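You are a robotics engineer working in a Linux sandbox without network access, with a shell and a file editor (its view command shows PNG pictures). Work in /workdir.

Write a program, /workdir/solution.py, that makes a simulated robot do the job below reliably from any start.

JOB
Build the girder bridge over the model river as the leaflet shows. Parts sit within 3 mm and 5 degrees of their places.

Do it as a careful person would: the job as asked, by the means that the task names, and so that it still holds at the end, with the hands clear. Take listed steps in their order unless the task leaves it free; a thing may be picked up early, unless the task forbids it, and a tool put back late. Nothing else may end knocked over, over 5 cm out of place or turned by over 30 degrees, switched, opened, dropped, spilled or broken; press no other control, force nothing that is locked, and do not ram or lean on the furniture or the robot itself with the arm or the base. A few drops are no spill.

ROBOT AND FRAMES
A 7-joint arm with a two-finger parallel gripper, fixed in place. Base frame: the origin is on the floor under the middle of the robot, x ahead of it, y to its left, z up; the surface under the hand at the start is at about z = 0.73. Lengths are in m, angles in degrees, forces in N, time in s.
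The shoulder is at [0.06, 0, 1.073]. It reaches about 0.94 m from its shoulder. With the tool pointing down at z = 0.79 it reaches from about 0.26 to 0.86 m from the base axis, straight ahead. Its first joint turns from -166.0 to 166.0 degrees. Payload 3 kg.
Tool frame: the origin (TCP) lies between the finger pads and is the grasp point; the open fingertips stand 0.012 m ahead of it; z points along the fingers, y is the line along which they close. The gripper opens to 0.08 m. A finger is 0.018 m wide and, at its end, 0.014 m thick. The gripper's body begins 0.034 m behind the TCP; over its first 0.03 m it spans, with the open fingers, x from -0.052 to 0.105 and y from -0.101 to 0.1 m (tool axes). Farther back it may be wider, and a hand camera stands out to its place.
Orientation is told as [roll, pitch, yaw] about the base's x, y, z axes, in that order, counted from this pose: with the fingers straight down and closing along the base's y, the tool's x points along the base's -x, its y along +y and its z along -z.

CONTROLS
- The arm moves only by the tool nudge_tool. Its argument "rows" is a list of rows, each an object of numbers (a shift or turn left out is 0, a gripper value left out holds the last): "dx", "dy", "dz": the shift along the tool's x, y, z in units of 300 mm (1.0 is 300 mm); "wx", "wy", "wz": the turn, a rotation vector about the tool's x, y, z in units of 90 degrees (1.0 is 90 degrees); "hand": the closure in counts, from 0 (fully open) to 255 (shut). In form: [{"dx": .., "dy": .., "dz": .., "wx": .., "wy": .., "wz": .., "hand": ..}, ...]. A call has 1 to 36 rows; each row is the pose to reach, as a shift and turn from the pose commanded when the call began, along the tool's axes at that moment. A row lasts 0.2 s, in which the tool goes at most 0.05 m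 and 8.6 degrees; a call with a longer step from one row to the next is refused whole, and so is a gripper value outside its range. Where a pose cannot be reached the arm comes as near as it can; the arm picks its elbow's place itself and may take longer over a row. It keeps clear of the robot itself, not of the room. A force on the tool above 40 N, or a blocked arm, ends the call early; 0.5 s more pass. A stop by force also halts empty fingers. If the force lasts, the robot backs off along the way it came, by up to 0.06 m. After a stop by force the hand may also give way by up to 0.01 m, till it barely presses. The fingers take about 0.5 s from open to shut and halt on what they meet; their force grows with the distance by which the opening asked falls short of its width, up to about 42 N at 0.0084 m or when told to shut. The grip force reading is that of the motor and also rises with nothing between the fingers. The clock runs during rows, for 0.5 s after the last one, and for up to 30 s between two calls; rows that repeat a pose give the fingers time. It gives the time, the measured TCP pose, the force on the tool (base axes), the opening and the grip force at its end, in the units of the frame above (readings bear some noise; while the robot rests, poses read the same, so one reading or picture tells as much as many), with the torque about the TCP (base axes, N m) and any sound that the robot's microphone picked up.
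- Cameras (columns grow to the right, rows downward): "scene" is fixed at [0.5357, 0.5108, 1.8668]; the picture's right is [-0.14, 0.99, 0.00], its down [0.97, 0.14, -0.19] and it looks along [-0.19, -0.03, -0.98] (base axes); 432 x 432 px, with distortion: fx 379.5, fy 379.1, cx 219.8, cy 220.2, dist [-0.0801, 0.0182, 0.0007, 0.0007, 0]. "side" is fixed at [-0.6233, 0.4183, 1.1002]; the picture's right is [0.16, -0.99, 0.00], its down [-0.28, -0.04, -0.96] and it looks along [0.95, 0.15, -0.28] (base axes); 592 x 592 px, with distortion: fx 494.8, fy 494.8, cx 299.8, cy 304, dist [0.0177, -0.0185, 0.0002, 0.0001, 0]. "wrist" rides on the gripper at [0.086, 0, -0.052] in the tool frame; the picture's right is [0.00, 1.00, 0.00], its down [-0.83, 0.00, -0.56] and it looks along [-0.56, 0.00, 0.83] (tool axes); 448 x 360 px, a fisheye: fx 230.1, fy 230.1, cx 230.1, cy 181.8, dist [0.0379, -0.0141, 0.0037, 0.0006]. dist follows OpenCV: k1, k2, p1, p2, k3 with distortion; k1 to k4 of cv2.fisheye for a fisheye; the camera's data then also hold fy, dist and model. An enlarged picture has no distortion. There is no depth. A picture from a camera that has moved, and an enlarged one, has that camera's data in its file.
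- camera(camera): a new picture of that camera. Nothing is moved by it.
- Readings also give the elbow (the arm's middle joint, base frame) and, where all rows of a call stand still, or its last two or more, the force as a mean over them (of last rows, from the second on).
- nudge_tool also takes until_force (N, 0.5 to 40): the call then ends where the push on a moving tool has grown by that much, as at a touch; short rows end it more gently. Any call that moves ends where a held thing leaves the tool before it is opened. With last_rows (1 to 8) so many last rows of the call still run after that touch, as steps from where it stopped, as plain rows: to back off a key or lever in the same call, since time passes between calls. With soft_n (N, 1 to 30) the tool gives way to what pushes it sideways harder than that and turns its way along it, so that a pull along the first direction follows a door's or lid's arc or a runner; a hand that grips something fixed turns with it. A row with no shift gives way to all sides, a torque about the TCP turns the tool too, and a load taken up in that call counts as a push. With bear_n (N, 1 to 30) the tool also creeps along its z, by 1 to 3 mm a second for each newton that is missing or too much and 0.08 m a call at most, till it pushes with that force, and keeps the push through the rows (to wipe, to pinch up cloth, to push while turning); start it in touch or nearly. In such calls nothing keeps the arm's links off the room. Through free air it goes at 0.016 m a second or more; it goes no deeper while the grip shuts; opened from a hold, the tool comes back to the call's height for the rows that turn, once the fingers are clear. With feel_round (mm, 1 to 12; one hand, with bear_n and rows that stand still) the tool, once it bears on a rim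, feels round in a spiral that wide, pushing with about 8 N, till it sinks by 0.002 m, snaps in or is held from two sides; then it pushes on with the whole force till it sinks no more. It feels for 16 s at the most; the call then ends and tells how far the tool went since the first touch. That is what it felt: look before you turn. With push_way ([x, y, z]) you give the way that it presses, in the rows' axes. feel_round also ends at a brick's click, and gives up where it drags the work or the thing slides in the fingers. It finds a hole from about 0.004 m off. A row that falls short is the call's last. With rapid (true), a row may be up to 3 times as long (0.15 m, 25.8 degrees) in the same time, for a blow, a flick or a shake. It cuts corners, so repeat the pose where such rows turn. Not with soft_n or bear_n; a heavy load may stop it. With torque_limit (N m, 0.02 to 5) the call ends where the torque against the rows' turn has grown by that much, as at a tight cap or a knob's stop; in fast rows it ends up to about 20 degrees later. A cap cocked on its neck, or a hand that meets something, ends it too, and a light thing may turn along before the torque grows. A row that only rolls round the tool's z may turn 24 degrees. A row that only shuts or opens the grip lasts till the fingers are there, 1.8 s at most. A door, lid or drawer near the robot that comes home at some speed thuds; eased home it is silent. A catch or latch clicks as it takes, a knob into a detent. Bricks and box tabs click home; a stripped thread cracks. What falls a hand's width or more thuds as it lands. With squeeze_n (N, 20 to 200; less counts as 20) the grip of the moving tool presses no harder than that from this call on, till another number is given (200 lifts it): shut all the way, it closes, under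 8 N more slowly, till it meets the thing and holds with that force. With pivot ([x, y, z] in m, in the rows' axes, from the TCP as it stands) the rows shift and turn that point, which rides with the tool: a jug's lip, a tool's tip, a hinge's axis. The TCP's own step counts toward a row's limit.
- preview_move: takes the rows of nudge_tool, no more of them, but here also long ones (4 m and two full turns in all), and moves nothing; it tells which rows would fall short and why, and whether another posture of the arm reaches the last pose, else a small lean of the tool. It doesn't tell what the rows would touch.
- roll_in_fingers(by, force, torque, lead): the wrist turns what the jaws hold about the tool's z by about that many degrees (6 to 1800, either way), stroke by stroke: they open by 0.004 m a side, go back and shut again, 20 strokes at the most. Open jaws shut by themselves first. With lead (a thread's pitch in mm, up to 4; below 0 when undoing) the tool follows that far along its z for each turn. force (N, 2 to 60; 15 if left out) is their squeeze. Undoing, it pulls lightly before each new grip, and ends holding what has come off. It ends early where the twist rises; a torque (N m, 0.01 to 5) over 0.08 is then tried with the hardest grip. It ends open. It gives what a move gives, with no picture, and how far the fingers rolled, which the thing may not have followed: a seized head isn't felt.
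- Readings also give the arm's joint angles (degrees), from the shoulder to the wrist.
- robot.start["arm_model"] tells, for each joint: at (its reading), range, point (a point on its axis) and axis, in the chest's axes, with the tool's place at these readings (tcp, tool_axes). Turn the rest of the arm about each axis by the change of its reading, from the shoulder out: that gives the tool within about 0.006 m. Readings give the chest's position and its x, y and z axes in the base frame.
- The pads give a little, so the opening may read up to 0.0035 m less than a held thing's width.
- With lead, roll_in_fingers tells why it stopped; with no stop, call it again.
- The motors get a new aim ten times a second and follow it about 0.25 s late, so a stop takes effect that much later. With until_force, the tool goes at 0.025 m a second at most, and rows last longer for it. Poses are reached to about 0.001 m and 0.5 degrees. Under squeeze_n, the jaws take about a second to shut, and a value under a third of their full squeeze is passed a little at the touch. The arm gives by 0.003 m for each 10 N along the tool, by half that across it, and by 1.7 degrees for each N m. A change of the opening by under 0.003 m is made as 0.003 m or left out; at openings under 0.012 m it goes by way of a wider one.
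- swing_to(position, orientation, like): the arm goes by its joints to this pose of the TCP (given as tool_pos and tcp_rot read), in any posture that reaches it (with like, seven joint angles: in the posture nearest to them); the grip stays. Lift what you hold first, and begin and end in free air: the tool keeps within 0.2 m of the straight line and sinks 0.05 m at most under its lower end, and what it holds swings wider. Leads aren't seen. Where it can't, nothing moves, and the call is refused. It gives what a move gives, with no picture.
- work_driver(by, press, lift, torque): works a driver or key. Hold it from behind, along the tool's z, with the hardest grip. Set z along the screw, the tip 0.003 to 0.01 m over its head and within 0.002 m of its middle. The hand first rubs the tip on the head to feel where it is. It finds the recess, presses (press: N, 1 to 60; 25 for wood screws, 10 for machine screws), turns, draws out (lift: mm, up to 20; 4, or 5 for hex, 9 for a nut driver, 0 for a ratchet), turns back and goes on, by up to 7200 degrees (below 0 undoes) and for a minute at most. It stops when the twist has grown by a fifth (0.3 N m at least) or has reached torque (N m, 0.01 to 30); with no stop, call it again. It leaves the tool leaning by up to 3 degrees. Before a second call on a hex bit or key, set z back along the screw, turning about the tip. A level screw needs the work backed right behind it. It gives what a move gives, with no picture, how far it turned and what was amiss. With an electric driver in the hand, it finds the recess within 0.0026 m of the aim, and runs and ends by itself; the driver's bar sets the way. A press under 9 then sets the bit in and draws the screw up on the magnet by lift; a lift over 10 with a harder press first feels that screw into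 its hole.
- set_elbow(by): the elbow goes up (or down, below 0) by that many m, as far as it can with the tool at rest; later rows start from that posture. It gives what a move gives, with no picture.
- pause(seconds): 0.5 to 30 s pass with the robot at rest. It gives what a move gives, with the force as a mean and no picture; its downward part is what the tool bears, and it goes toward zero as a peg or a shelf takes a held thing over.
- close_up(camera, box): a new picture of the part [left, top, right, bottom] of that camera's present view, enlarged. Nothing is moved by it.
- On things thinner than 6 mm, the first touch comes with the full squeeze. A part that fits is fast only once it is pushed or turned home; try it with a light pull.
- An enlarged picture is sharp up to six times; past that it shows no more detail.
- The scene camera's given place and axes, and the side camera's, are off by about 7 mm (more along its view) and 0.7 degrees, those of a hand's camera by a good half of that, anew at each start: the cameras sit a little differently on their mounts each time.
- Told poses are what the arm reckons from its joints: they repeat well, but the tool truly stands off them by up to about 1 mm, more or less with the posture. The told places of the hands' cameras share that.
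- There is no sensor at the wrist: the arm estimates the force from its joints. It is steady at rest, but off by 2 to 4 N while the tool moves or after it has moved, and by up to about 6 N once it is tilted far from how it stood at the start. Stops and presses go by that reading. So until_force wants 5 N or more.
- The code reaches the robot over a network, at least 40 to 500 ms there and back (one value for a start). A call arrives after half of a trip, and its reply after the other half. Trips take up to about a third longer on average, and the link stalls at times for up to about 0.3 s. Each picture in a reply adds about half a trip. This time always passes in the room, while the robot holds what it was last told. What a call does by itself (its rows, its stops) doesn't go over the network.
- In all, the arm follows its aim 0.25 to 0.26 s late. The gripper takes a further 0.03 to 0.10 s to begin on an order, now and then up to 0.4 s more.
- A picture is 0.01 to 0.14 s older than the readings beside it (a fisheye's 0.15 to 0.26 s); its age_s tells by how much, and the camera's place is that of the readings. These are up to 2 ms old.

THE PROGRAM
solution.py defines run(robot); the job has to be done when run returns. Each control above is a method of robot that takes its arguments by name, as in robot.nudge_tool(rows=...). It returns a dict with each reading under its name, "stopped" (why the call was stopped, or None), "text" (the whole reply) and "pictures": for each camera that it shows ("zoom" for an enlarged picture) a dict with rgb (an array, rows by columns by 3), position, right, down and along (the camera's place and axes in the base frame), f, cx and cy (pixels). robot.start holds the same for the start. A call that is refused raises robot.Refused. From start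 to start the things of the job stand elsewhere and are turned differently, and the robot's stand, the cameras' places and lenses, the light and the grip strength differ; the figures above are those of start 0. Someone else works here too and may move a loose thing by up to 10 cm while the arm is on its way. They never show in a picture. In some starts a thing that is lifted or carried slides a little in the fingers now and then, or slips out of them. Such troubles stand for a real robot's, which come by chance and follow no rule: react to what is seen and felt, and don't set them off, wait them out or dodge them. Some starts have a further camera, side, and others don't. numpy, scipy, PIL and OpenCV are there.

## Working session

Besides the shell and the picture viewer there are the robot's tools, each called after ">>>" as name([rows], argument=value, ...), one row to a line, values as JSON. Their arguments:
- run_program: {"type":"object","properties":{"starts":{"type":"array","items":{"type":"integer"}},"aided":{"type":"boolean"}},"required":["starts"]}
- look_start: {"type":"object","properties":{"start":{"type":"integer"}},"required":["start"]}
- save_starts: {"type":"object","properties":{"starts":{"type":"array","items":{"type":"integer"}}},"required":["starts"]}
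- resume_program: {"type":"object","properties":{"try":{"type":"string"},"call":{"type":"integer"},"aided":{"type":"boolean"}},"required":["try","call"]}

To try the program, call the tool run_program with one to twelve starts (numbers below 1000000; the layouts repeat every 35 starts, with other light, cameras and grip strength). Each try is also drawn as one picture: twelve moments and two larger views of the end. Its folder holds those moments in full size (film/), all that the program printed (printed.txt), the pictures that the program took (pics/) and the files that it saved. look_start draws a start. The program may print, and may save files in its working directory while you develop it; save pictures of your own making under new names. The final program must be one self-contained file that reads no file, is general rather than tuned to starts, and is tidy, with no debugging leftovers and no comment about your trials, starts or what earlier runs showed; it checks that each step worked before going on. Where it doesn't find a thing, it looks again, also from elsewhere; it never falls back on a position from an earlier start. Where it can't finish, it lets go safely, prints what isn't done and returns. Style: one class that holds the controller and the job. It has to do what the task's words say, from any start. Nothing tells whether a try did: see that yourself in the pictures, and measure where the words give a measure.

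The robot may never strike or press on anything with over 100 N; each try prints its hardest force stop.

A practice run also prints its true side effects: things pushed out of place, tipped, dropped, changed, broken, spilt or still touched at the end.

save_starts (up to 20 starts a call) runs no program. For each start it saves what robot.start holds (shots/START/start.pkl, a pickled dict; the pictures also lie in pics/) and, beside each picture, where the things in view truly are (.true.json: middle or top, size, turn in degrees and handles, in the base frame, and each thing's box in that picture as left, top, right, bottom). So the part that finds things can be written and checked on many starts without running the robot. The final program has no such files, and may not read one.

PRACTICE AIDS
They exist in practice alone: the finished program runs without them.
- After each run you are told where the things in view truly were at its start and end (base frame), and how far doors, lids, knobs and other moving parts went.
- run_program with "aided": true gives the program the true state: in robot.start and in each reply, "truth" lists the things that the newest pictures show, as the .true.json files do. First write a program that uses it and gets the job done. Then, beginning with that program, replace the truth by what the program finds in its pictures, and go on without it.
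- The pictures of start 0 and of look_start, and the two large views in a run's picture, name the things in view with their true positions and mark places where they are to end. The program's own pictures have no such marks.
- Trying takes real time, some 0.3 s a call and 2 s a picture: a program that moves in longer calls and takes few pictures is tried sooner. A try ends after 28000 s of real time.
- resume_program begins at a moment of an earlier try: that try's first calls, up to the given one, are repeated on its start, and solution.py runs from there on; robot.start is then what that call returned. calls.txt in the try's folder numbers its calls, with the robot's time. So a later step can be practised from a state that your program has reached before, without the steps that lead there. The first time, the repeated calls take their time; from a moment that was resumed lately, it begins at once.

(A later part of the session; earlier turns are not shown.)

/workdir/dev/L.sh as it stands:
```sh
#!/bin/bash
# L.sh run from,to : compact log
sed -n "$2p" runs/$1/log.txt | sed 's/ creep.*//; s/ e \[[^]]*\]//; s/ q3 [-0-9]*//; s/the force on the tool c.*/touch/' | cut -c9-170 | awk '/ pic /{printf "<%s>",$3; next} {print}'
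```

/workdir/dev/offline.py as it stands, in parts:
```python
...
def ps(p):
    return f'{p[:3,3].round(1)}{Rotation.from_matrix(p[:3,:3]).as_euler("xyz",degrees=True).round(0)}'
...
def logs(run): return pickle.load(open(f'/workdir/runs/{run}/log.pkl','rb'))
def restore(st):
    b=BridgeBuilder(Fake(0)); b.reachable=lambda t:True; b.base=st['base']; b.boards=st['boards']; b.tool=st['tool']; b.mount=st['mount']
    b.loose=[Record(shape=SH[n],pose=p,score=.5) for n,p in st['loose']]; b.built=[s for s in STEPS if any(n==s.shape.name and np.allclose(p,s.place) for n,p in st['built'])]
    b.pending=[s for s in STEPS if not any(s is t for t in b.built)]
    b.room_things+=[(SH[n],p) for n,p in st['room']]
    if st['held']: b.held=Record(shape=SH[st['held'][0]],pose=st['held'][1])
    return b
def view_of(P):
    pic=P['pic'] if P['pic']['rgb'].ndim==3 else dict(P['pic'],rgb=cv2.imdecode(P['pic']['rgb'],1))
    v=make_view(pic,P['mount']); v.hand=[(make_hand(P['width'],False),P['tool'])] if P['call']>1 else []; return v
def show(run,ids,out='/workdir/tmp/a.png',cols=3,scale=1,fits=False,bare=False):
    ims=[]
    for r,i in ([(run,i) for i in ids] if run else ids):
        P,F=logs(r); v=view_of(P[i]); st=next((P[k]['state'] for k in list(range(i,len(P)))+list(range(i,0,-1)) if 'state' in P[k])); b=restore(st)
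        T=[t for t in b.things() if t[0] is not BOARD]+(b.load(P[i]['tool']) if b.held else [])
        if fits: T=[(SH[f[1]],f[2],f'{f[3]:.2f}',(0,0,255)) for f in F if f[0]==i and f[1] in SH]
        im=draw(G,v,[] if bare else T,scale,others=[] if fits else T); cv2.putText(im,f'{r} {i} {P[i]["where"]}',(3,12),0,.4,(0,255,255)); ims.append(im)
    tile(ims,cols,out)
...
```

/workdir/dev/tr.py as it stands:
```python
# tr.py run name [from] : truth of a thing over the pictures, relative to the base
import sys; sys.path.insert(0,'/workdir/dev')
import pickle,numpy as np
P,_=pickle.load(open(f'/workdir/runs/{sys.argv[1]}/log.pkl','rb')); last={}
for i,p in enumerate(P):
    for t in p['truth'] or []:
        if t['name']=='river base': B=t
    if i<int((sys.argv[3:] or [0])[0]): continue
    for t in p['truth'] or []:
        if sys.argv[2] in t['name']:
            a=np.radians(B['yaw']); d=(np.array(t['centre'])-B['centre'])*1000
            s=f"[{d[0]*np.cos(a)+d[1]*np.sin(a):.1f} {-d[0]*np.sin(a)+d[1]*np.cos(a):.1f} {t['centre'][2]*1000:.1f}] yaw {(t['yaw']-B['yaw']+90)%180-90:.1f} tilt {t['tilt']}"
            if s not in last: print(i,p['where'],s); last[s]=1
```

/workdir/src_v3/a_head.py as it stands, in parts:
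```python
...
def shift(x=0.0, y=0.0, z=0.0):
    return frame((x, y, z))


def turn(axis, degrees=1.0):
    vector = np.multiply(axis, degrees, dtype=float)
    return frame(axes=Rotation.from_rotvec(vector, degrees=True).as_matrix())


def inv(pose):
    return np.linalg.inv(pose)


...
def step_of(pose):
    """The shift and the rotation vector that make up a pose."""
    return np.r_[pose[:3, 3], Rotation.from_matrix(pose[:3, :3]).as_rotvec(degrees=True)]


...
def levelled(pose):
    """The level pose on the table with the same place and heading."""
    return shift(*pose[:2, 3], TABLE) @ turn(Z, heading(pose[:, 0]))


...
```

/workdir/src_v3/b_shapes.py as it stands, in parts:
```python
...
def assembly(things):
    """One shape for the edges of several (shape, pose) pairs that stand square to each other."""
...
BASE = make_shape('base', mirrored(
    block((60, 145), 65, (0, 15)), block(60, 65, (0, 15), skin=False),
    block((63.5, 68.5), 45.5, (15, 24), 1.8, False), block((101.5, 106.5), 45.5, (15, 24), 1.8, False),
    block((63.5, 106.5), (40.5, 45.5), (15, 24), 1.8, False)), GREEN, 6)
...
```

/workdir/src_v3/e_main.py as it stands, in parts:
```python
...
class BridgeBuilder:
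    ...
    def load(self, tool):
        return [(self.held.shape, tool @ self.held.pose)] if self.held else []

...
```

```bash
cd /workdir && dev/L.sh 017_start136 72,125; python dev/tr.py 017_start136 pier | head -30
```

```text
  locate pier True [1.8 -0.5 0.5 -0.6 -0.3 -0.3] [144.8 569.2 739.3][-0.5 0.1 108.8] m=0.64/0.32 n=389
  #53 nudge 2 [] t=85.7 [144.1 567.8 822.2] [0.0, 0.2, 108.6] F [0 -1 1] w 46.0 
  #54 nudge 5 ['until'] t=88.1 [144.7 568.8 777.6] [0.0, 0.2, 108.6] F [-1 0 2] w 46.0 
  #55 nudge 2 ['squee'] t=89.2 [145 568.6 777.4] [-0.1, -0.1, 108.7] F [0 0 1] w 32.0 
  #56 nudge 4 [] t=90.6 [145.2 568.5 800] [0.0, -0.1, 108.7] F [0 0 -2] w 32.0 
  #57 nudge 13 [] t=93.8 [403 501.5 814.1] [-0.3, -0.3, 47.6] F [0 0 -2] w 32.0 
<19>  hold [-0.4 0 0.6 0.2 0.1 -0.5] m=0.71/0.27 n=293
  base [0.2 -0.5 0.5 -0.1 0.1 0.6] m=0.50
  #59 nudge 2 ['until'] t=95.5 [402.4 500.9 797.5] [0.4, -0.2, 47.1] F [0 0 0] w 32.0 
<20>  hold [0.3 0 -0.6 0 -0.4 0] m=0.71/0.24 n=255
  base [-0.2 0.4 -0.5 0 0 0.1] m=0.42
  #61 nudge 2 [] t=97.1 [401.4 500.6 795] [0.0, 0.1, 47.6] F [0 0 -1] w 32.0 
  #62 nudge 2 ['until'] t=98.1 [401.8 500.9 792.3] [0.0, 0.1, 47.6] F [0 -1 1] w 32.0 stopped in row 2: touch
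<21>  hold [0.1 0 0.2 0 1.6 -0.1] m=0.70/0.27 n=290
  base [0.4 0.4 0.3 0 0 0] m=0.42
  #64 nudge 3 [] t=100.0 [401.4 500.7 803.7] [0.0, 0.1, 47.6] F [0 0 -3] w 32.0 
  #65 nudge 1 ['until'] t=100.8 [401.8 501.5 797] [0.1, -1.8, 47.6] F [0 0 -2] w 32.0 
<22>  hold [-0.5 0 0.5 -0.2 0.1 -0.1] m=0.70/0.27 n=291
  base [0.1 -0.7 0 0 -0.1 -0.1] m=0.40
  #67 nudge 2 [] t=102.2 [401.8 500.5 795.4] [-0.3, -1.5, 47.1] F [0 0 -2] w 32.0 
  #68 nudge 2 ['until'] t=103.4 [402.6 500.7 792.4] [0.0, -1.7, 47.0] F [-1 1 0] w 32.0 stopped in row 2: touch
<23>  hold [0.6 0 -0.3 -0.2 0.4 0] m=0.71/0.27 n=293
  base [-0.1 0.3 0.2 0 0.1 0.2] m=0.40
  #70 nudge 3 [] t=105.1 [401.8 500.6 803.2] [0.0, -1.7, 47.0] F [0 0 -2] w 32.0 
  #71 nudge 1 ['until'] t=105.9 [401.5 500.8 797] [-0.3, -2.1, 47.6] F [1 1 0] w 32.0 
<24>  hold [-0.7 0 0.3 0 -0.3 0] m=0.69/0.26 n=293
  base [-0.3 0.1 0.1 0 0 0] m=0.40
  #73 nudge 2 [] t=107.4 [402 500.5 796.3] [0.0, -1.7, 47.0] F [1 0 0] w 32.0 
  #74 nudge 2 ['until'] t=108.6 [402.1 501.8 791.9] [-0.2, -1.6, 47.5] F [0 1 0] w 32.0 stopped in row 2: touch
<25>  hold [0.6 0 -0.3 -0.1 0.3 0] m=0.71/0.28 n=293
  base [0.2 0.3 -0.1 0 0 -0.1] m=0.41
  #76 nudge 3 [] t=110.3 [402 500.1 802.2] [-0.3, -1.6, 47.5] F [0 0 -2] w 32.0 
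  #77 nudge 1 ['until'] t=111.0 [401.6 501.5 797.7] [-0.5, -2.0, 47.0] F [0 0 -1] w 32.0 
<26>  hold [-0.6 0 0.3 0.1 -0.3 0] m=0.68/0.26 n=293
  base [-0.6 0.4 -0.6 0.1 -0.3 -0.5] m=0.35
  #79 nudge 2 [] t=112.5 [402.2 500.3 795.5] [0.1, -1.8, 47.0] F [0 1 -1] w 32.0 
  #80 nudge 2 ['until'] t=113.7 [402.6 501.6 790.7] [-0.3, -1.6, 46.5] F [0 0 0] w 32.0 stopped in row 2: touch
<27>  hold [0.5 0 -0.4 0.2 0.5 0] m=0.71/0.28 n=293
  base [0.5 -0.1 0.7 -0.1 0.3 0.5] m=0.40
  #82 nudge 3 [] t=115.4 [401.9 499.7 801.6] [-0.3, -1.6, 46.5] F [1 0 -2] w 32.0 
!! build_in the pier does not go home [0.7, 0.7, 0.7, 0.46, 0.49, 0.45, 0.42, 0.42]
== recover 1
  #83 nudge 2 [] t=116.3 [401.9 499.7 816.9] [-0.3, -1.6, 46.5] F [0 1 -2] w 32.0 
== set_down 1
  #84 nudge 12 [] t=119.3 [189.5 627.9 805.7] [0.1, -2.5, 48.6] F [0 0 0] w 32.0 
0 g [-320.0 -127.5 765.0] yaw 61.0 tilt 0
0 g [-224.0 -31.1 746.0] yaw -54.0 tilt 0
0 g [415.0 -170.9 765.0] yaw -80.0 tilt 0
0 g [320.7 -157.7 746.0] yaw -4.0 tilt 0
13 measure [84.9 1.3 801.0] yaw 0.0 tilt 0
14 measure [85.6 -0.9 785.0] yaw 0.0 tilt 0
15 build_in [85.6 -0.9 774.0] yaw 0.0 tilt 0
19 measure [-84.9 0.1 802.0] yaw 0.0 tilt 0
20 measure [-84.9 -1.3 785.0] yaw 0.0 tilt 0
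21 measure [-85.0 -2.7 780.0] yaw 1.0 tilt 2
21 measure [85.6 -0.9 773.0] yaw 0.0 tilt 0
22 measure [-86.4 -1.2 785.0] yaw 1.0 tilt 0
23 measure [-84.9 -1.3 780.0] yaw 0.0 tilt 0
24 measure [-85.7 -2.0 785.0] yaw 1.0 tilt 0
25 measure [-85.6 -0.5 780.0] yaw 0.0 tilt 0
26 measure [-86.4 -1.2 786.0] yaw 0.0 tilt 0
27 measure [-85.6 -0.5 779.0] yaw -1.0 tilt 0
28 set_down [-327.3 -53.7 794.0] yaw 2.0 tilt 1
29 look [-326.7 -54.4 765.0] yaw 2.0 tilt 0
35 measure [-84.3 -2.0 804.0] yaw 0.0 tilt 0
36 measure [-84.2 0.8 785.0] yaw 0.0 tilt 0
37 measure [-84.9 1.5 779.0] yaw 0.0 tilt 0
38 measure [-84.9 1.5 786.0] yaw 0.0 tilt 1
39 measure [-84.9 1.5 779.0] yaw 0.0 tilt 1
40 measure [-85.6 0.9 785.0] yaw 0.0 tilt 0
41 build_in [-85.6 0.9 773.0] yaw 0.0 tilt 0
47 measure [84.2 0.6 828.0] yaw 0.0 tilt 0
48 measure [86.3 -0.2 812.0] yaw 0.0 tilt 0
49 build_in [85.6 -0.9 800.0] yaw 0.0 tilt 0
53 measure [-83.5 0.1 826.0] yaw 0.0 tilt 1
```

```bash
cd /workdir && grep -n 'mount\|fixed' runs/017_start136/log.txt | cut -c1-150; dev/L.sh 017_start136 232,256; python dev/tr.py 017_start136 cap 50 | head -12; grep -n '!!\|== compl' runs/017_start136/log.txt | sed -n 8,40p | cut -c1-90
```

```text
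11:[   52]   mount [-5.3 -0.5 2.8 0.1 0.6 -0.5] [465.6 444.3 730.9][0 0.1 137.3] m=0.68
35:[  137]   fixed leaflet [632 570.5 738.9][60 -0.3 -40.3]
36:[  137]   fixed wall [841.8 5.3 729.7][0 0 -134.4]
37:[  137]   fixed board [222.3 665.9 729.5][0 0 -40.7]
38:[  137]   fixed board [643.9 199.1 729.8][0 0 -46.4]
<52>  locate cap True [1.3 1.7 1.5 -0.9 -1.2 -0.1] [280.8 574.5 739.5][0.6 -1 -6.8] m=0.55/0.22 n=793
  #166 nudge 2 [] t=246.8 [281.4 573.6 797.3] [0.1, 0.1, 173.4] F [-1 -1 1] w 52.2 
  #167 nudge 5 ['until'] t=249.2 [280.9 573.7 752.5] [0.1, 0.1, 173.4] F [0 0 2] w 52.2 
  #168 nudge 2 ['squee'] t=250.8 [280.9 573.6 752.4] [0.1, 0.1, 173.4] F [0 0 2] w 37.2 
  #169 nudge 4 [] t=252.2 [281.5 574.6 774.3] [0.1, 0.1, 173.4] F [-2 1 -1] w 37.2 
  #170 nudge 21 [] t=257.0 [404.8 501.2 832.1] [0.2, 0.6, 48.0] F [0 1 0] w 37.2 
<53>  hold [-0.6 0 0 0.1 0.3 0] m=0.70/0.26 n=808
  base [0.4 -0.3 0.4 -0.1 0.2 0.2] m=0.51
  #172 nudge 2 ['until'] t=259.2 [402.1 500.9 818.9] [0.0, -0.4, 47.6] F [0 0 2] w 37.2 
<54>  hold [-0.1 0 0.1 -0.1 0 0] m=0.70/0.26 n=808
  base [-0.2 -0.1 -0.2 0.1 -0.2 0.2] m=0.49
  #174 nudge 2 [] t=261.4 [401.8 500.4 817] [0.3, 0.0, 48.1] F [-1 1 0] w 37.2 
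  #175 nudge 2 ['until'] t=262.4 [401.7 500.4 815.5] [0.3, 0.0, 48.1] F [0 0 2] w 37.2 stopped in row 2: touch
<55>  hold [0 0 -0.1 0.1 -0.1 0] m=0.72/0.27 n=808
  base [0 -0.2 0.4 0 0 0.1] m=0.47
  #177 nudge 3 [] t=264.9 [402 500.5 826.5] [0.3, 0.0, 48.1] F [-1 0 -2] w 37.2 
  #178 nudge 1 ['until'] t=265.8 [401.5 501 819.7] [0.0, -0.4, 48.2] F [0 0 0] w 37.2 
<56>  hold [0 0 0 0 0 0] m=0.71/0.27 n=808
  base [0.2 0.3 0.1 0 0 0] m=0.49
  #180 nudge 2 [] t=268.0 [402.1 499.6 816.5] [0.3, 0.1, 48.1] F [0 0 0] w 37.2 
50 look_aside [-224.0 -31.1 746.0] yaw -54.0 tilt 0
50 look_aside [85.6 -0.9 800.0] yaw 0.0 tilt 0
53 measure [-83.5 0.1 826.0] yaw 0.0 tilt 1
54 measure [-84.9 -1.3 813.0] yaw 0.0 tilt 0
55 measure [-85.0 -2.7 809.0] yaw 0.0 tilt 0
56 measure [-85.7 -2.0 814.0] yaw 1.0 tilt 0
57 measure [-83.6 -2.7 809.0] yaw 1.0 tilt 0
58 measure [-85.7 -2.0 813.0] yaw 1.0 tilt 0
59 measure [-85.0 -2.7 809.0] yaw 1.0 tilt 0
60 measure [-85.0 -2.7 812.0] yaw 0.0 tilt 1
61 measure [-84.3 -2.0 809.0] yaw 1.0 tilt 0
62 set_down [-324.9 -104.7 776.0] yaw 46.0 tilt 1
310:[ 1143] == complete cap 3
357:[ 1333] == complete girder 4
385:[ 1425] == complete girder 5
414:[ 1526] == complete cross beam 6
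452:[ 1628] == complete cross beam 7
485:[ 1719] == complete cross beam 8
514:[ 1831] == complete cross beam 9
539:[ 1944] == complete cross beam 9
544:[ 1961] !! go the arm fell short of its aim []
555:[ 2006] == complete cross beam 9
560:[ 2069] !! go the arm fell short of its aim []
570:[ 2091] == complete cross beam 9
575:[ 2109] !! go the arm fell short of its aim []
584:[ 2134] == complete cross beam 9
589:[ 2154] !! go the arm fell short of its aim []
598:[ 2180] == complete cross beam 9
603:[ 2199] !! go the arm fell short of its aim []
612:[ 2222] == complete cross beam 9
617:[ 2240] !! go the arm fell short of its aim []
627:[ 2271] == complete cross beam 9
703:[ 2525] !! build_in the cross beam does not go home [0.86, 0.76, 0.38, 0.29, 0.31, 0.4
731:[ 2646] == complete cross beam 9
803:[ 2856] !! build_in the cross beam does not go home [0.91, 0.88, 0.43, 0.36, 0.36, 0.4
831:[ 2975] == complete cross beam 9
840:[ 3045] !! pick the fingers met something beside the cross beam []
854:[ 3056] !! rescan the camera cannot be brought to look there []
868:[ 3066] !! rescan the camera cannot be brought to look there []
882:[ 3076] !! rescan the camera cannot be brought to look there []
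896:[ 3085] !! rescan the camera cannot be brought to look there []
```

```bash
cd /workdir && python - <<'E'
import sys; sys.path.insert(0,'/workdir/dev')
from offline import *
show('017_start136',[19,20,21,22,54,55],cols=3)
E
```

```text
(no output)
```

View /workdir/tmp/a.png

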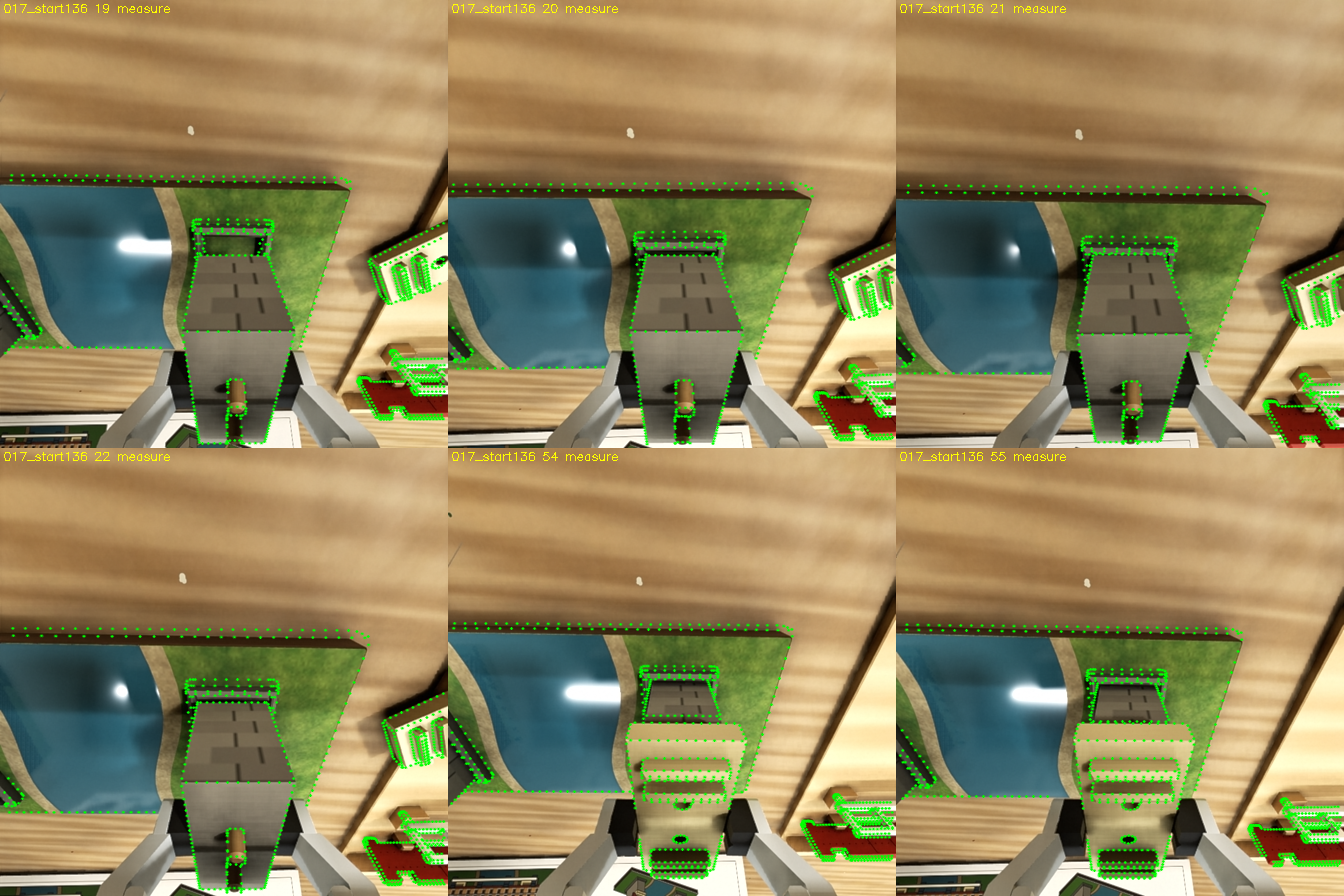

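```bash
cd /workdir && grep -h 'mount' runs/01[457]*/log.txt | cut -c9-60,85-120; cat > tmp/b1.py <<'E'
import sys; sys.path.insert(0,'/workdir/dev')
from offline import *
P,_=logs('017_start136')
for i in (4,13,14,19,20,22,54):
    st=P[i]['state']; b=restore(st); v=view_of(P[i]); whole=assembly([(BASE, np.eye(4))] + [(s.shape, s.place) for s in b.built]); out=[]
    for doubt,sp in ((ON_TABLE,1.5),(ON_TABLE,4),((20,20,10,2,2,10),3)):
        r=fit(whole,levelled(b.base),[v],doubt,sp,others=b.load(b.tool),axes=levelled(b.base)); out.append(f'{step_of(inv(levelled(b.base))@r.pose).round(1)} {r.match:.2f}')
    print(i,ps(b.base),b.base[2,3],*out)
show('017_start136',[1,2,3,4,13,14],cols=3)
E
python tmp/b1.py
```

```text
  mount [1.7 -0.6 7 0.2 0.1 0] [466.8 443.9 729.8][0
  mount [-2.7 4 -1.4 0 0 -0.2] [497.8 456.5 729.7][0
  mount [2.9 -0.3 7.3 0 -0.1 -0.3] [427.1 446.1 729.
  mount [0.3 1.4 8.9 -0.1 -0.1 -0.3] [450.2 407.2 73
  mount [-0.4 1.3 -0.6 0 0.1 -0.6] [496 459.4 731][0
  mount [-6.4 1.1 -9.5 0.3 0.4 0] [267.1 431.3 730.2
  mount [-3.8 -3.8 -1.4 -0.3 0.2 -0.3] [481 414.1 73
  mount [-3.8 4.5 0.3 0.6 0.3 0.2] [381.8 417.2 730.
  mount [2 0.2 2.7 -0.1 -0.2 -0.4] [437.5 302.1 730.
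  mount [0.1 5.8 -1.5 0 -0.1 -0.2] [413.1 363 730.7]
  mount [-2.4 -5.5 0.7 -0.1 0.1 0] [445.1 446.7 728.
  mount [-0.8 3.7 2.9 -0.4 0.1 -0.2] [426.2 549.7 73
  mount [2.4 -0.1 -10.6 -0.5 0 -0.5] [426.6 446.3 73
  mount [4.1 -0.1 -3.6 -0.5 0.3 -0.2] [451.9 406.7 7
  mount [0.1 -0.6 -5 -0.2 0.3 -0.5] [496.3 459 730.5
  mount [1.6 -2.6 -6.6 -0.2 -0.6 -0.3] [482.2 413.3 
  mount [-2.7 0.7 -5.3 -0.2 0.1 -0.3] [436.9 301.2 7
  mount [-1.7 -4.7 0 -0.1 -0.6 0] [444.5 447.6 729.9
  mount [-2.8 2 7.6 -0.2 -0.3 -0.1] [375.2 389.5 730
  mount [-3.6 -3.6 -0.1 -0.4 0 -0.3] [427.9 550.6 736
  mount [0.1 -0.3 0.3 -0.3 -0.3 -0.1] [646 52.2 729.
  mount [-2.7 0.1 15.3 0 -0.3 -0.2] [281.3 485.3 7290
  mount [-5.3 -0.5 2.8 0.1 0.6 -0.5] [465.6 444.3 73
  mount [1.1 2.4 -8.1 -0.2 0 -0.7] [359 444.8 730][0
  mount [-1.4 -0.1 -3.2 -0.1 -0.7 -0.1] [427.7 446 7
4 [465.6 444.3 730.9][ -0.   0. 137.] 730.85382347619 [ 0.4  0.7 -0.6 -0.   0.  -0.4] 0.74 [ 0.4  0.7 -0.6 -0.  -0.  -0.4] 0.74 [ 0.4  0.7 -0.7 -0.1 -0.  -0.4] 0.74
13 [465.7 443.8 730.6][  0.   0. 137.] 730.5622245969037 [-0.  -0.   0.5  0.   0.  -0. ] 0.67 [-0.  -0.   0.5  0.   0.  -0. ] 0.67 [0.  0.1 0.7 0.1 0.1 0. ] 0.67
14 [465.3 444.  731.1][ -0.   0. 137.] 731.0676434729111 [ 0.   0.   1.1 -0.   0.1  0. ] 0.65 [ 0.   0.   1.1 -0.   0.1  0. ] 0.65 [0.1 0.1 1.3 0.1 0.  0. ] 0.65
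19 [465.5 444.5 731.6][ -0.   0. 138.] 731.584424265811 [-0.  -0.   1.6 -0.1  0.1  0. ] 0.50 [-0.3 -1.6  1.2 -0.   0.1 -0.7] 0.67 [-0.3 -1.5  1.4 -0.   0.2 -0.7] 0.67
20 [465.3 444.1 731.1][ -0.   0. 138.] 731.1328433792029 [-0.   0.1  1.2 -0.1  0.2 -0. ] 0.42 [-0.3 -1.8  0.7 -0.   0.1 -0.8] 0.64 [-0.3 -1.7  0.8 -0.2  0.1 -0.8] 0.64
22 [465.2 444.6 731.4][ -0.   0. 138.] 731.4322036005191 [ 0.1 -0.2  1.4 -0.1  0.2  0.1] 0.40 [-0.3 -2.6  1.1  0.   0.  -0.7] 0.64 [-0.2 -2.5  0.9 -0.4  0.  -0.7] 0.62
54 [465.5 444.  731.2][ -0.  -0. 138.] 731.1876793206616 [-0.1 -0.   1.2 -0.  -0.   0. ] 0.50 [ 0.  -1.5  0.7 -0.   0.1 -0.8] 0.66 [ 0.  -1.4  0.8  0.1  0.2 -0.8] 0.66
```

View /workdir/tmp/a.png

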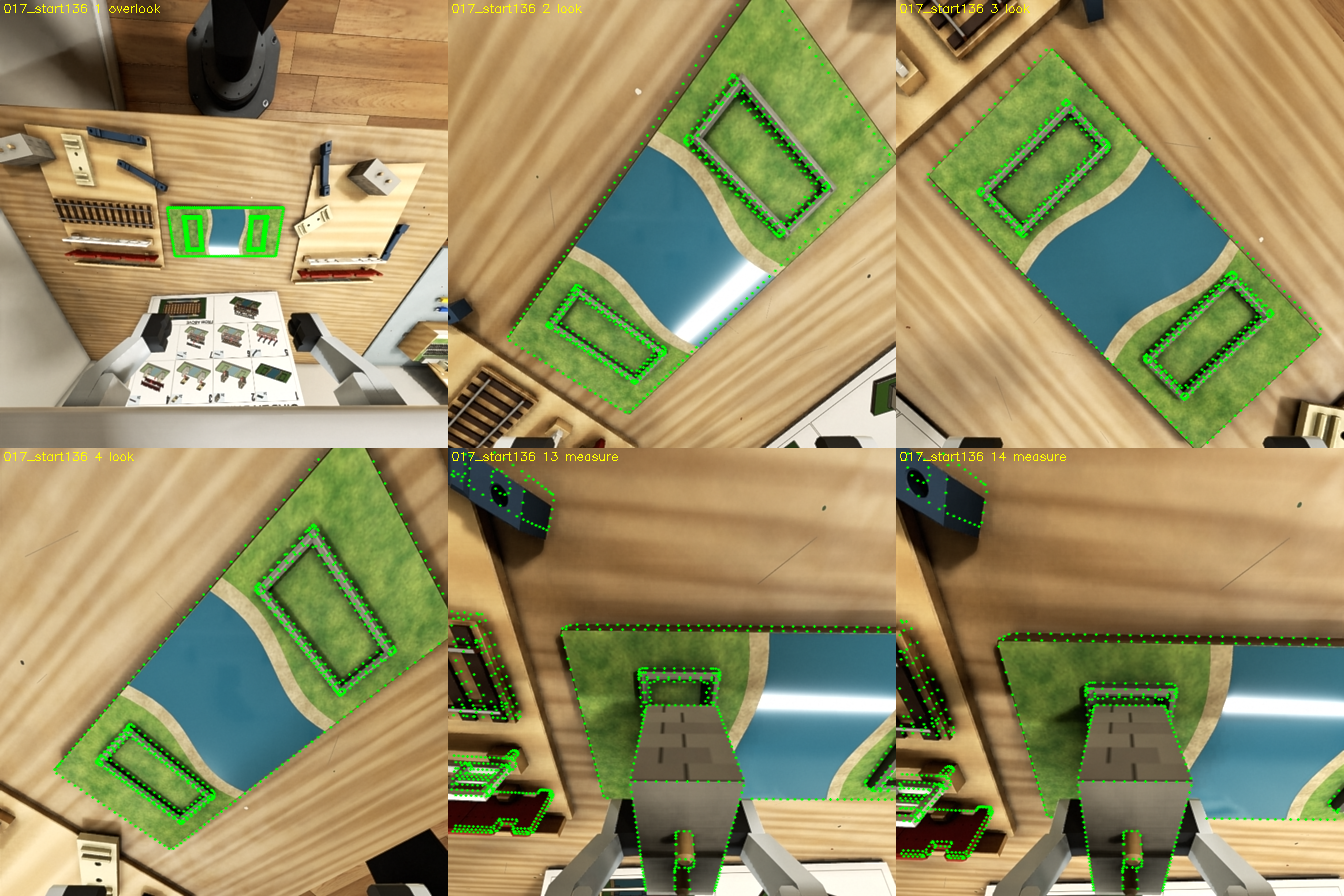

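```bash
cd /workdir && cat > tmp/b1.py <<'E'
import sys; sys.path.insert(0,'/workdir/dev')
from offline import *
for run in sys.argv[1:]:
    P,_=logs(run); out=[]; n=0; t0=time.time()
    for i,p in enumerate(P):
        if p['where']!='measure' or 'state' not in p or P[i-1]['where']=='measure': continue
        b=restore(p['state']); v=view_of(p); whole=assembly([(BASE, np.eye(4))] + [(s.shape, s.place) for s in b.built]); n+=1
        L=levelled(b.base); R=[fit(whole,L@shift(x,y)@turn(Z,a),[v],ON_TABLE,sp,others=b.load(b.tool)) for x,y,a,sp in ((0,0,0,1.5),(0,0,0,4),(2.5,0,0,2),(-2.5,0,0,2),(0,2.5,0,2),(0,-2.5,0,2),(0,0,1,2),(0,0,-1,2))]
        k=max(range(8),key=lambda k:R[k].match); d=step_of(inv(R[0].pose)@R[k].pose)
        if R[k].match>R[0].match+.02 or np.linalg.norm(d[:2])>.5: out.append(f'   {i} built{len(b.built)} k{k} {R[0].match:.2f}->{R[k].match:.2f} {d[[0,1,2,5]].round(1)} wide {R[1].match:.2f}')
    print(run,n,f'{(time.time()-t0)/n:.1f}s',*out,sep='\n' if out else ' ',flush=True)
E
export OMP_NUM_THREADS=1; python tmp/b1.py 017_start124 017_start126 017_start131 017_start132 015_start114 > tmp/o0 & python tmp/b1.py 017_start136 017_start143 015_start108 015_start109 015_start112 015_start116 015_start119 > tmp/o1; wait; cat tmp/o0 tmp/o1; dev/L.sh 017_start124 268,286;  python dev/tr.py 017_start124 beam 50 | head -20
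```

```text
017_start124 11 0.4s
017_start126 2 0.1s
017_start131 11 0.4s
017_start132 11 0.4s
015_start114
13
0.6s
   105 built12 k1 0.32->0.46 [ 0.1 -0.2  1.8  0.2] wide 0.46
017_start136
13
0.3s
   19 built1 k7 0.50->0.67 [-0.3 -1.6 -0.3 -0.7] wide 0.67
   53 built3 k5 0.51->0.67 [-0.3 -1.5 -0.3 -0.5] wide 0.67
   79 built4 k4 0.50->0.62 [-0.3  0.5  0.6 -0.4] wide 0.54
   101 built7 k3 0.35->0.66 [-0.1 -1.1  1.3 -0.4] wide 0.66
   136 built9 k1 0.36->0.60 [-0.4 -0.5  1.3  0.6] wide 0.60
   157 built9 k1 0.38->0.59 [-0.6 -0.1  1.4  0.3] wide 0.59
017_start143 3 0.1s
015_start108 13 0.6s
015_start109
14
0.6s
   71 built4 k1 0.42->0.57 [0.1 0.5 0.9 0.5] wide 0.57
   123 built9 k1 0.50->0.55 [-0.4  0.2  0.4  0.1] wide 0.55
015_start112
13
0.6s
   45 built5 k1 0.58->0.67 [-0.2 -0.   0.2  0.1] wide 0.67
   63 built8 k1 0.66->0.68 [ 0.1 -0.1  0.1  0. ] wide 0.68
015_start116
13
0.6s
   42 built4 k4 0.47->0.67 [-0.2  2.6  0.6 -0.5] wide 0.51
   101 built12 k6 0.55->0.57 [-0.   0.   0.2  0.1] wide 0.57
015_start119
13
0.5s
   39 built4 k7 0.54->0.67 [-0.2  0.5  0.2 -0.5] wide 0.67
<59>  hold [-0.7 0 0.3 0 -0.2 0.1] m=0.77/0.22 n=269
  base [-0.3 -0.1 -0.4 -0.1 0 -0.1] m=0.68
  #202 nudge 2 ['until'] t=286.3 [456.6 438.9 851.7] [-0.2, 0.5, 121.8] F [3 1 0] w 11.5 
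<60>  hold [0.1 0 0 0.1 0 0] m=0.75/0.21 n=268
  base [-0.3 0.3 0.3 0 0 0.1] m=0.69
  #204 nudge 2 [] t=287.9 [456.7 439.1 850.1] [0.3, 0.4, 121.3] F [0 2 0] w 11.5 
  #205 nudge 2 ['until'] t=289.2 [457.1 438.4 835.2] [-0.2, 0.0, 121.3] F [2 2 0] w 11.5 
  #206 nudge 2 [] t=290.3 [457 438.3 835.2] [-0.2, 0.0, 121.3] F [2 2 0] w 32.5 
  #207 nudge 5 [] t=291.9 [456.7 438.3 889.7] [-0.2, 0.0, 121.3] F [1 0 -2] w 32.5 
  #208 set_e 0 ['by'] t=292.9 [456.5 438.4 889.3] [-0.1, 0.0, 121.3] F [-1 0 0] w 32.5 
<61>  #210 nudge 8 [] t=295.1 [423.4 418.1 911.1] [-28.1, 0.1, 121.3] F [0 1 -2] w 32.5 
  #211 set_e 0 ['by'] t=296.4 [423.2 418.3 910.7] [-28.1, 0.1, 121.4] F [-1 0 -2] w 32.5 
<62>  sits_right cross beam False [-2.5 -0.3 1.5 -0.8 0.7 -0.2] [457.9 437.6 822.6][-0.9 0.7 121.1] m=0.69/0.36 n=421
!! build_in the cross beam does not seem to sit right [0.77, 0.63, 0.75, 0.44, 0.38, 0.4, 0.42, 0.45]
== recover 8
50 approach [67.1 -257.3 748.0] yaw 15.0 tilt 0
50 approach [97.6 -441.3 740.0] yaw -83.0 tilt 0
50 approach [-28.2 387.9 748.0] yaw -61.0 tilt 0
50 approach [-3.0 342.5 748.0] yaw -61.0 tilt 0
53 measure [95.2 1.1 863.0] yaw 1.0 tilt 0
54 measure [96.0 0.6 848.0] yaw 1.0 tilt 0
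55 build_in [96.0 0.6 831.0] yaw 1.0 tilt 0
59 measure [-95.7 -2.0 861.0] yaw 0.0 tilt 0
60 measure [-96.0 -0.6 848.0] yaw 1.0 tilt 0
61 build_in [-96.0 -0.6 831.0] yaw 0.0 tilt 0
67 measure [31.9 0.7 861.0] yaw 0.0 tilt 1
68 measure [31.4 -0.2 849.0] yaw 1.0 tilt 0
69 build_in [31.9 0.7 831.0] yaw 1.0 tilt 0
72 approach [56.3 -483.0 740.0] yaw -82.0 tilt 0
77 measure [-31.4 0.2 863.0] yaw 1.0 tilt 0
78 measure [-32.8 -0.2 847.0] yaw 0.0 tilt 0
79 build_in [95.2 1.1 831.0] yaw 1.0 tilt 0
79 build_in [-32.8 -0.2 831.0] yaw 0.0 tilt 0
79 build_in [31.0 1.2 831.0] yaw 1.0 tilt 0
79 build_in [-96.0 -0.6 831.0] yaw 1.0 tilt 0
```

```bash
cd /workdir && cat dev/mk.sh && wc -l src/*.py && cat src/a_head.py && cat src/d_plan.py
```

```text
#!/bin/bash
# mk.sh [final|extra-file]
cd /workdir
if [ "$1" = final ]; then cat src/*.py > solution.py; else cat src/*.py dev/footer.py $1 > solution.py; fi
python -m py_compile solution.py && wc -l solution.py
   80 src/a_head.py
  149 src/b_shapes.py
  301 src/c_vision.py
  167 src/d_plan.py
  675 src/e_main.py
 1372 total
"""Builds the girder bridge: piers, caps, girders, cross beams, track and railings.

Every thing is known by its shape. The wrist camera finds it by fitting the shape's
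edges to pictures; the same shapes keep the hand clear of what stands around.
Lengths are in mm and angles in degrees, except where the robot is spoken to.
"""
from functools import cache
from itertools import product
from types import SimpleNamespace as Record

import cv2
import numpy as np
from scipy.spatial.transform import Rotation

TABLE = 730.0
SHOULDER = np.array([60.0, 0.0, 1073.0])
X, Y, Z = np.eye(3)


# ---------------------------------------------------------------- poses

def frame(place=(0, 0, 0), axes=np.eye(3)):
    pose = np.eye(4)
    pose[:3, :3], pose[:3, 3] = axes, place
    return pose


def shift(x=0.0, y=0.0, z=0.0):
    return frame((x, y, z))


def turn(axis, degrees=1.0):
    vector = np.multiply(axis, degrees, dtype=float)
    return frame(axes=Rotation.from_rotvec(vector, degrees=True).as_matrix())


def inv(pose):
    return np.linalg.inv(pose)


def apply(pose, points):
    return points @ pose[:3, :3].T + pose[:3, 3]


def step_of(pose):
    """The shift and the rotation vector that make up a pose."""
    return np.r_[pose[:3, 3], Rotation.from_matrix(pose[:3, :3]).as_rotvec(degrees=True)]


def pose_of(step):
    return frame(step[:3]) @ turn(step[3:])


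def gap(first, second):
    """The distance and the angle between two poses."""
    step = step_of(inv(first) @ second)
    return np.linalg.norm(step[:3]), np.linalg.norm(step[3:])


def heading(vector):
    return np.degrees(np.arctan2(vector[1], vector[0]))


def levelled(pose):
    """The level pose on the table with the same place and heading."""
    return shift(*pose[:2, 3], TABLE) @ turn(Z, heading(pose[:, 0]))


def wrap(degrees):
    return (degrees + 180) % 360 - 180


def unit(vectors):
    return vectors / (np.linalg.norm(vectors, axis=-1, keepdims=True) + 1e-12)


def without(items, unwanted):
    return [item for item in items if item is not unwanted]


# ---------------------------------------------------------------- the hand and its room

TOOL_DOWN = np.diag([-1.0, 1.0, -1.0])
CAMERA = np.array([86.0, 0.0, -52.0])
FINGERTIP, PAD_HALF = 12.0, 9.0


@cache
def make_hand(opening, with_camera=True):
    """The hand in the tool's frame, with the clearance that each of its blocks should keep."""
    inner = opening / 2
    fingers = mirrored(block(PAD_HALF, (inner, inner + 14), (-6.5, FINGERTIP)),
                       block(10.5, (inner + 1, inner + 20), (-15, -6.5)),
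                       block(10.5, (inner + 3, inner + 27), (-34, -15)))
    body = [block(21, 101, (-100, -34)), block((-54, -21), 30, (-86, -48))]
    if with_camera:
        body += [block((76, 113), 13, (-88, -52)), block((21, 80), 13, (-105, -70)),
                 block(50, 100, (-150, -100)), block(62, 62, (-270, -150))]
    hand = make_solid(fingers + body)
    hand.margins = np.array([0.7] * 2 + [2.0] * 4 + [7.0] * len(body))
    return hand


def boxes_of(things):
    """Centres, axes and half sizes of the blocks of (solid, pose) pairs."""
    return (np.vstack([apply(pose, (solid.lows + solid.highs) / 2) for solid, pose in things]),
            np.array([pose[:3, :3] for solid, pose in things for _ in solid.lows]),
            np.vstack([(solid.highs - solid.lows) / 2 for solid, _ in things]))


def clearance(boxes, obstacles, enough=40.0):
    """For each box, its distance from the nearest obstacle (at least); negative where they overlap."""
    offsets = np.einsum('bki,abk->abi', obstacles[1], boxes[0][:, None] - obstacles[0])
    rough = np.linalg.norm(np.maximum(abs(offsets) - obstacles[2], 0), axis=2)
    a, b = np.nonzero(rough - np.linalg.norm(boxes[2], axis=1)[:, None] < enough)
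    axes = np.einsum('nki,nkj->nij', obstacles[1][b], boxes[1][a])
    own = np.broadcast_to(np.eye(3), axes.shape)
    other = axes.transpose(0, 2, 1)
    crossed = np.cross(own[:, :, None], other[:, None]).reshape(-1, 9, 3)
    ways = np.concatenate([own, other, unit(crossed + 1e-6)], axis=1)
    apart = (abs(ways @ offsets[a, b, :, None]) - abs(ways) @ obstacles[2][b, :, None]
             - abs(ways @ axes) @ boxes[2][a, :, None]).max((1, 2), initial=-np.inf)
    nearest = np.full(len(boxes[0]), enough)
    np.minimum.at(nearest, a, apart)
    return nearest


def room(hand, tools, obstacles):
    """How much more than its margins the hand keeps from the obstacles at these poses."""
    spare = clearance(boxes_of([(hand, tool) for tool in tools]), obstacles)
    return (spare.reshape(len(tools), -1) - hand.margins).min()


def overlap(first, second):
    return -clearance(boxes_of([first]), boxes_of([second])).min()


def twist_of(tools):
    """The wrist's twist against the arm, for one tool pose or many."""
    axes = (tools[..., :3, :3] @ TOOL_DOWN).T
    yaw = heading((axes[0, 0] + axes[1, 1], axes[0, 1] - axes[1, 0]))
    return wrap(heading((tools[..., :3, 3] - SHOULDER).T) - yaw + 45).T - 45


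def posture(tool):
    """Splits a tool pose into its place, the wrist's twist and the tool's lean."""
    upright = tool_at(np.r_[tool[:3, 3], twist_of(tool), 0, 0, 0])
    return np.r_[tool[:3, 3], twist_of(tool), TOOL_DOWN @ step_of(inv(upright) @ tool)[3:]]


def tool_at(values):
    """The inverse of posture()."""
    yaw = heading(values[:3] - SHOULDER) - values[3]
    return frame(values[:3]) @ turn(Z, yaw) @ turn(values[4:]) @ frame(axes=TOOL_DOWN)


def strain(tools):
    """A cost for nearing the limits of the arm; infinite beyond them."""
    way = tools[..., :3, 2]
    flange = tools[..., :3, 3] - 210 * way - SHOULDER
    stretch = np.linalg.norm(flange - 88 * unit(np.cross(way, np.cross(Z, flange))), axis=-1)
    radius = np.linalg.norm(flange[..., :2], axis=-1)
    twist = abs(twist_of(tools) + 45)
    cost = np.maximum([(stretch - 685) / 12, (280 - radius) / 40, (twist - 110) / 25], 0).sum(0)
    return np.where((stretch > 710) | (radius < 170) | (twist > 150) | (way[..., 2] > -0.45), np.inf, cost)


def blend(start, end, most_shift=45.0, most_turn=8.0, late=0):
    """Poses from one tool pose to another. The wrist turns the way its joint allows, late (1) or early (-1)."""
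    first, last = posture(start), posture(end)
    count = 1
    while True:
        poses = [tool_at(first + (last - first) * np.repeat([share, share - late * share * (1 - share)], (3, 4)))
                 for share in np.linspace(0, 1, count + 1)]
        excess = np.max([np.divide(gap(a, b), (most_shift, most_turn)) for a, b in zip(poses, poses[1:])])
        if excess <= 1:
            return poses[1:]
        count = max(count + 1, int(count * excess))


def rows_of(start, poses):
    """The poses as rows for the arm, with turns that run on past a half turn."""
    rows, last = [], np.zeros(3)
    for pose in poses:
        place, vector = np.split(step_of(inv(start) @ pose), 2)
        last = min(vector, vector - 360 * unit(vector), key=lambda option: np.linalg.norm(option - last))
        rows.append(dict(zip(('dx', 'dy', 'dz', 'wx', 'wy', 'wz'), np.r_[place / 300, last / 90].tolist())))
    return rows


def raised(tool, height):
    """The tool pose that much higher, with the pads staying in their planes."""
    way = Z - tool[2, 1] * tool[:3, 1]
    return frame(way * height / way[2]) @ tool


def backed(tool, distance):
    """The tool pose drawn back along the fingers."""
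    return tool @ shift(z=-distance)


def roll_of(pose):
    """How far a part is rolled about its length from standing upright."""
    return heading(pose[2, [2, 1]])


def grasps(shape, roll):
    """Ways to grip a part that is rolled by this much: their costs, widths and tool poses in its frame.

    At a multiple of 90 degrees the pads lie on its faces; otherwise they pinch two of its edges.
    """
    closing, up = turn(X, roll)[1:3, :3]
    leans = [(pitch, cant, turn(Y, pitch) @ turn(X, cant))
             for pitch in (0, 10, -10, 20, -20, *range(30, 61, 5), *range(-60, -29, 5))
             for cant in ((0,) if roll % 90 else (0, 5, -5, 10, -10))]
    half, options = shape.high[0], []

    def section(x, reach):
        points = shape.vertices[(shape.lows[:, 0] < x + reach) & (shape.highs[:, 0] > x - reach)].reshape(-1, 3)
        return points @ closing, points @ up

    for way, offset in product((1, -1), [x for x in range(-98, 99, 14) if abs(x) <= half - PAD_HALF]):
        along = np.cross(way * closing, -up)
        axes = frame(axes=np.array([along, way * closing, -up]).T)
        spans, heights = section(offset * along[0], PAD_HALF)
        low, high = spans.min(), spans.max()
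        sides = heights[spans < low + 0.6], heights[spans > high - 0.6]
        if roll % 90:
            top, depth = min(side.max() for side in sides), 9
        else:
            top, depth = np.concatenate(sides).max(), min(np.ptp(np.concatenate(sides)) - 1.5, 20)
        if shape is TRACK and roll == 0:
            depth = 6.4
        uneven = np.ptp(section(offset * along[0], 17)[0]) > high - low + 1
        for (pitch, cant, lean), short in product(leans, np.arange(0, min(depth - 2.9, 8), 2.5)):
            drop = FINGERTIP * lean[2, 2] + PAD_HALF * abs(lean[2, 0])
            place = offset * along + closing * (low + high) / 2 + up * (top - depth + short + drop)
            cost = (abs(offset) / 35 + max(pitch, -1.4 * pitch) / (2 * min(depth, 15)) + 6 * short / depth
                    + abs(cant) / 4 + 4 * (uneven and abs(pitch) > 15))
            # The camera has to see the held part well, and of a plain railing also the face of its end.
            pose = frame(place) @ axes @ lean
            cost += max(35 + offset - half, 0) / 8
            if shape is RAILING and roll == 0:
                eye = abs(apply(pose, CAMERA)) - shape.high
                cost += max(27 - heading(eye[[2, 0]]), 0) / 3 + abs(pitch) / 20
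            options.append((cost, round(high - low, 1), pose))
    return [np.array(column) for column in zip(*[option for option in options if option[1] < 72])]
```

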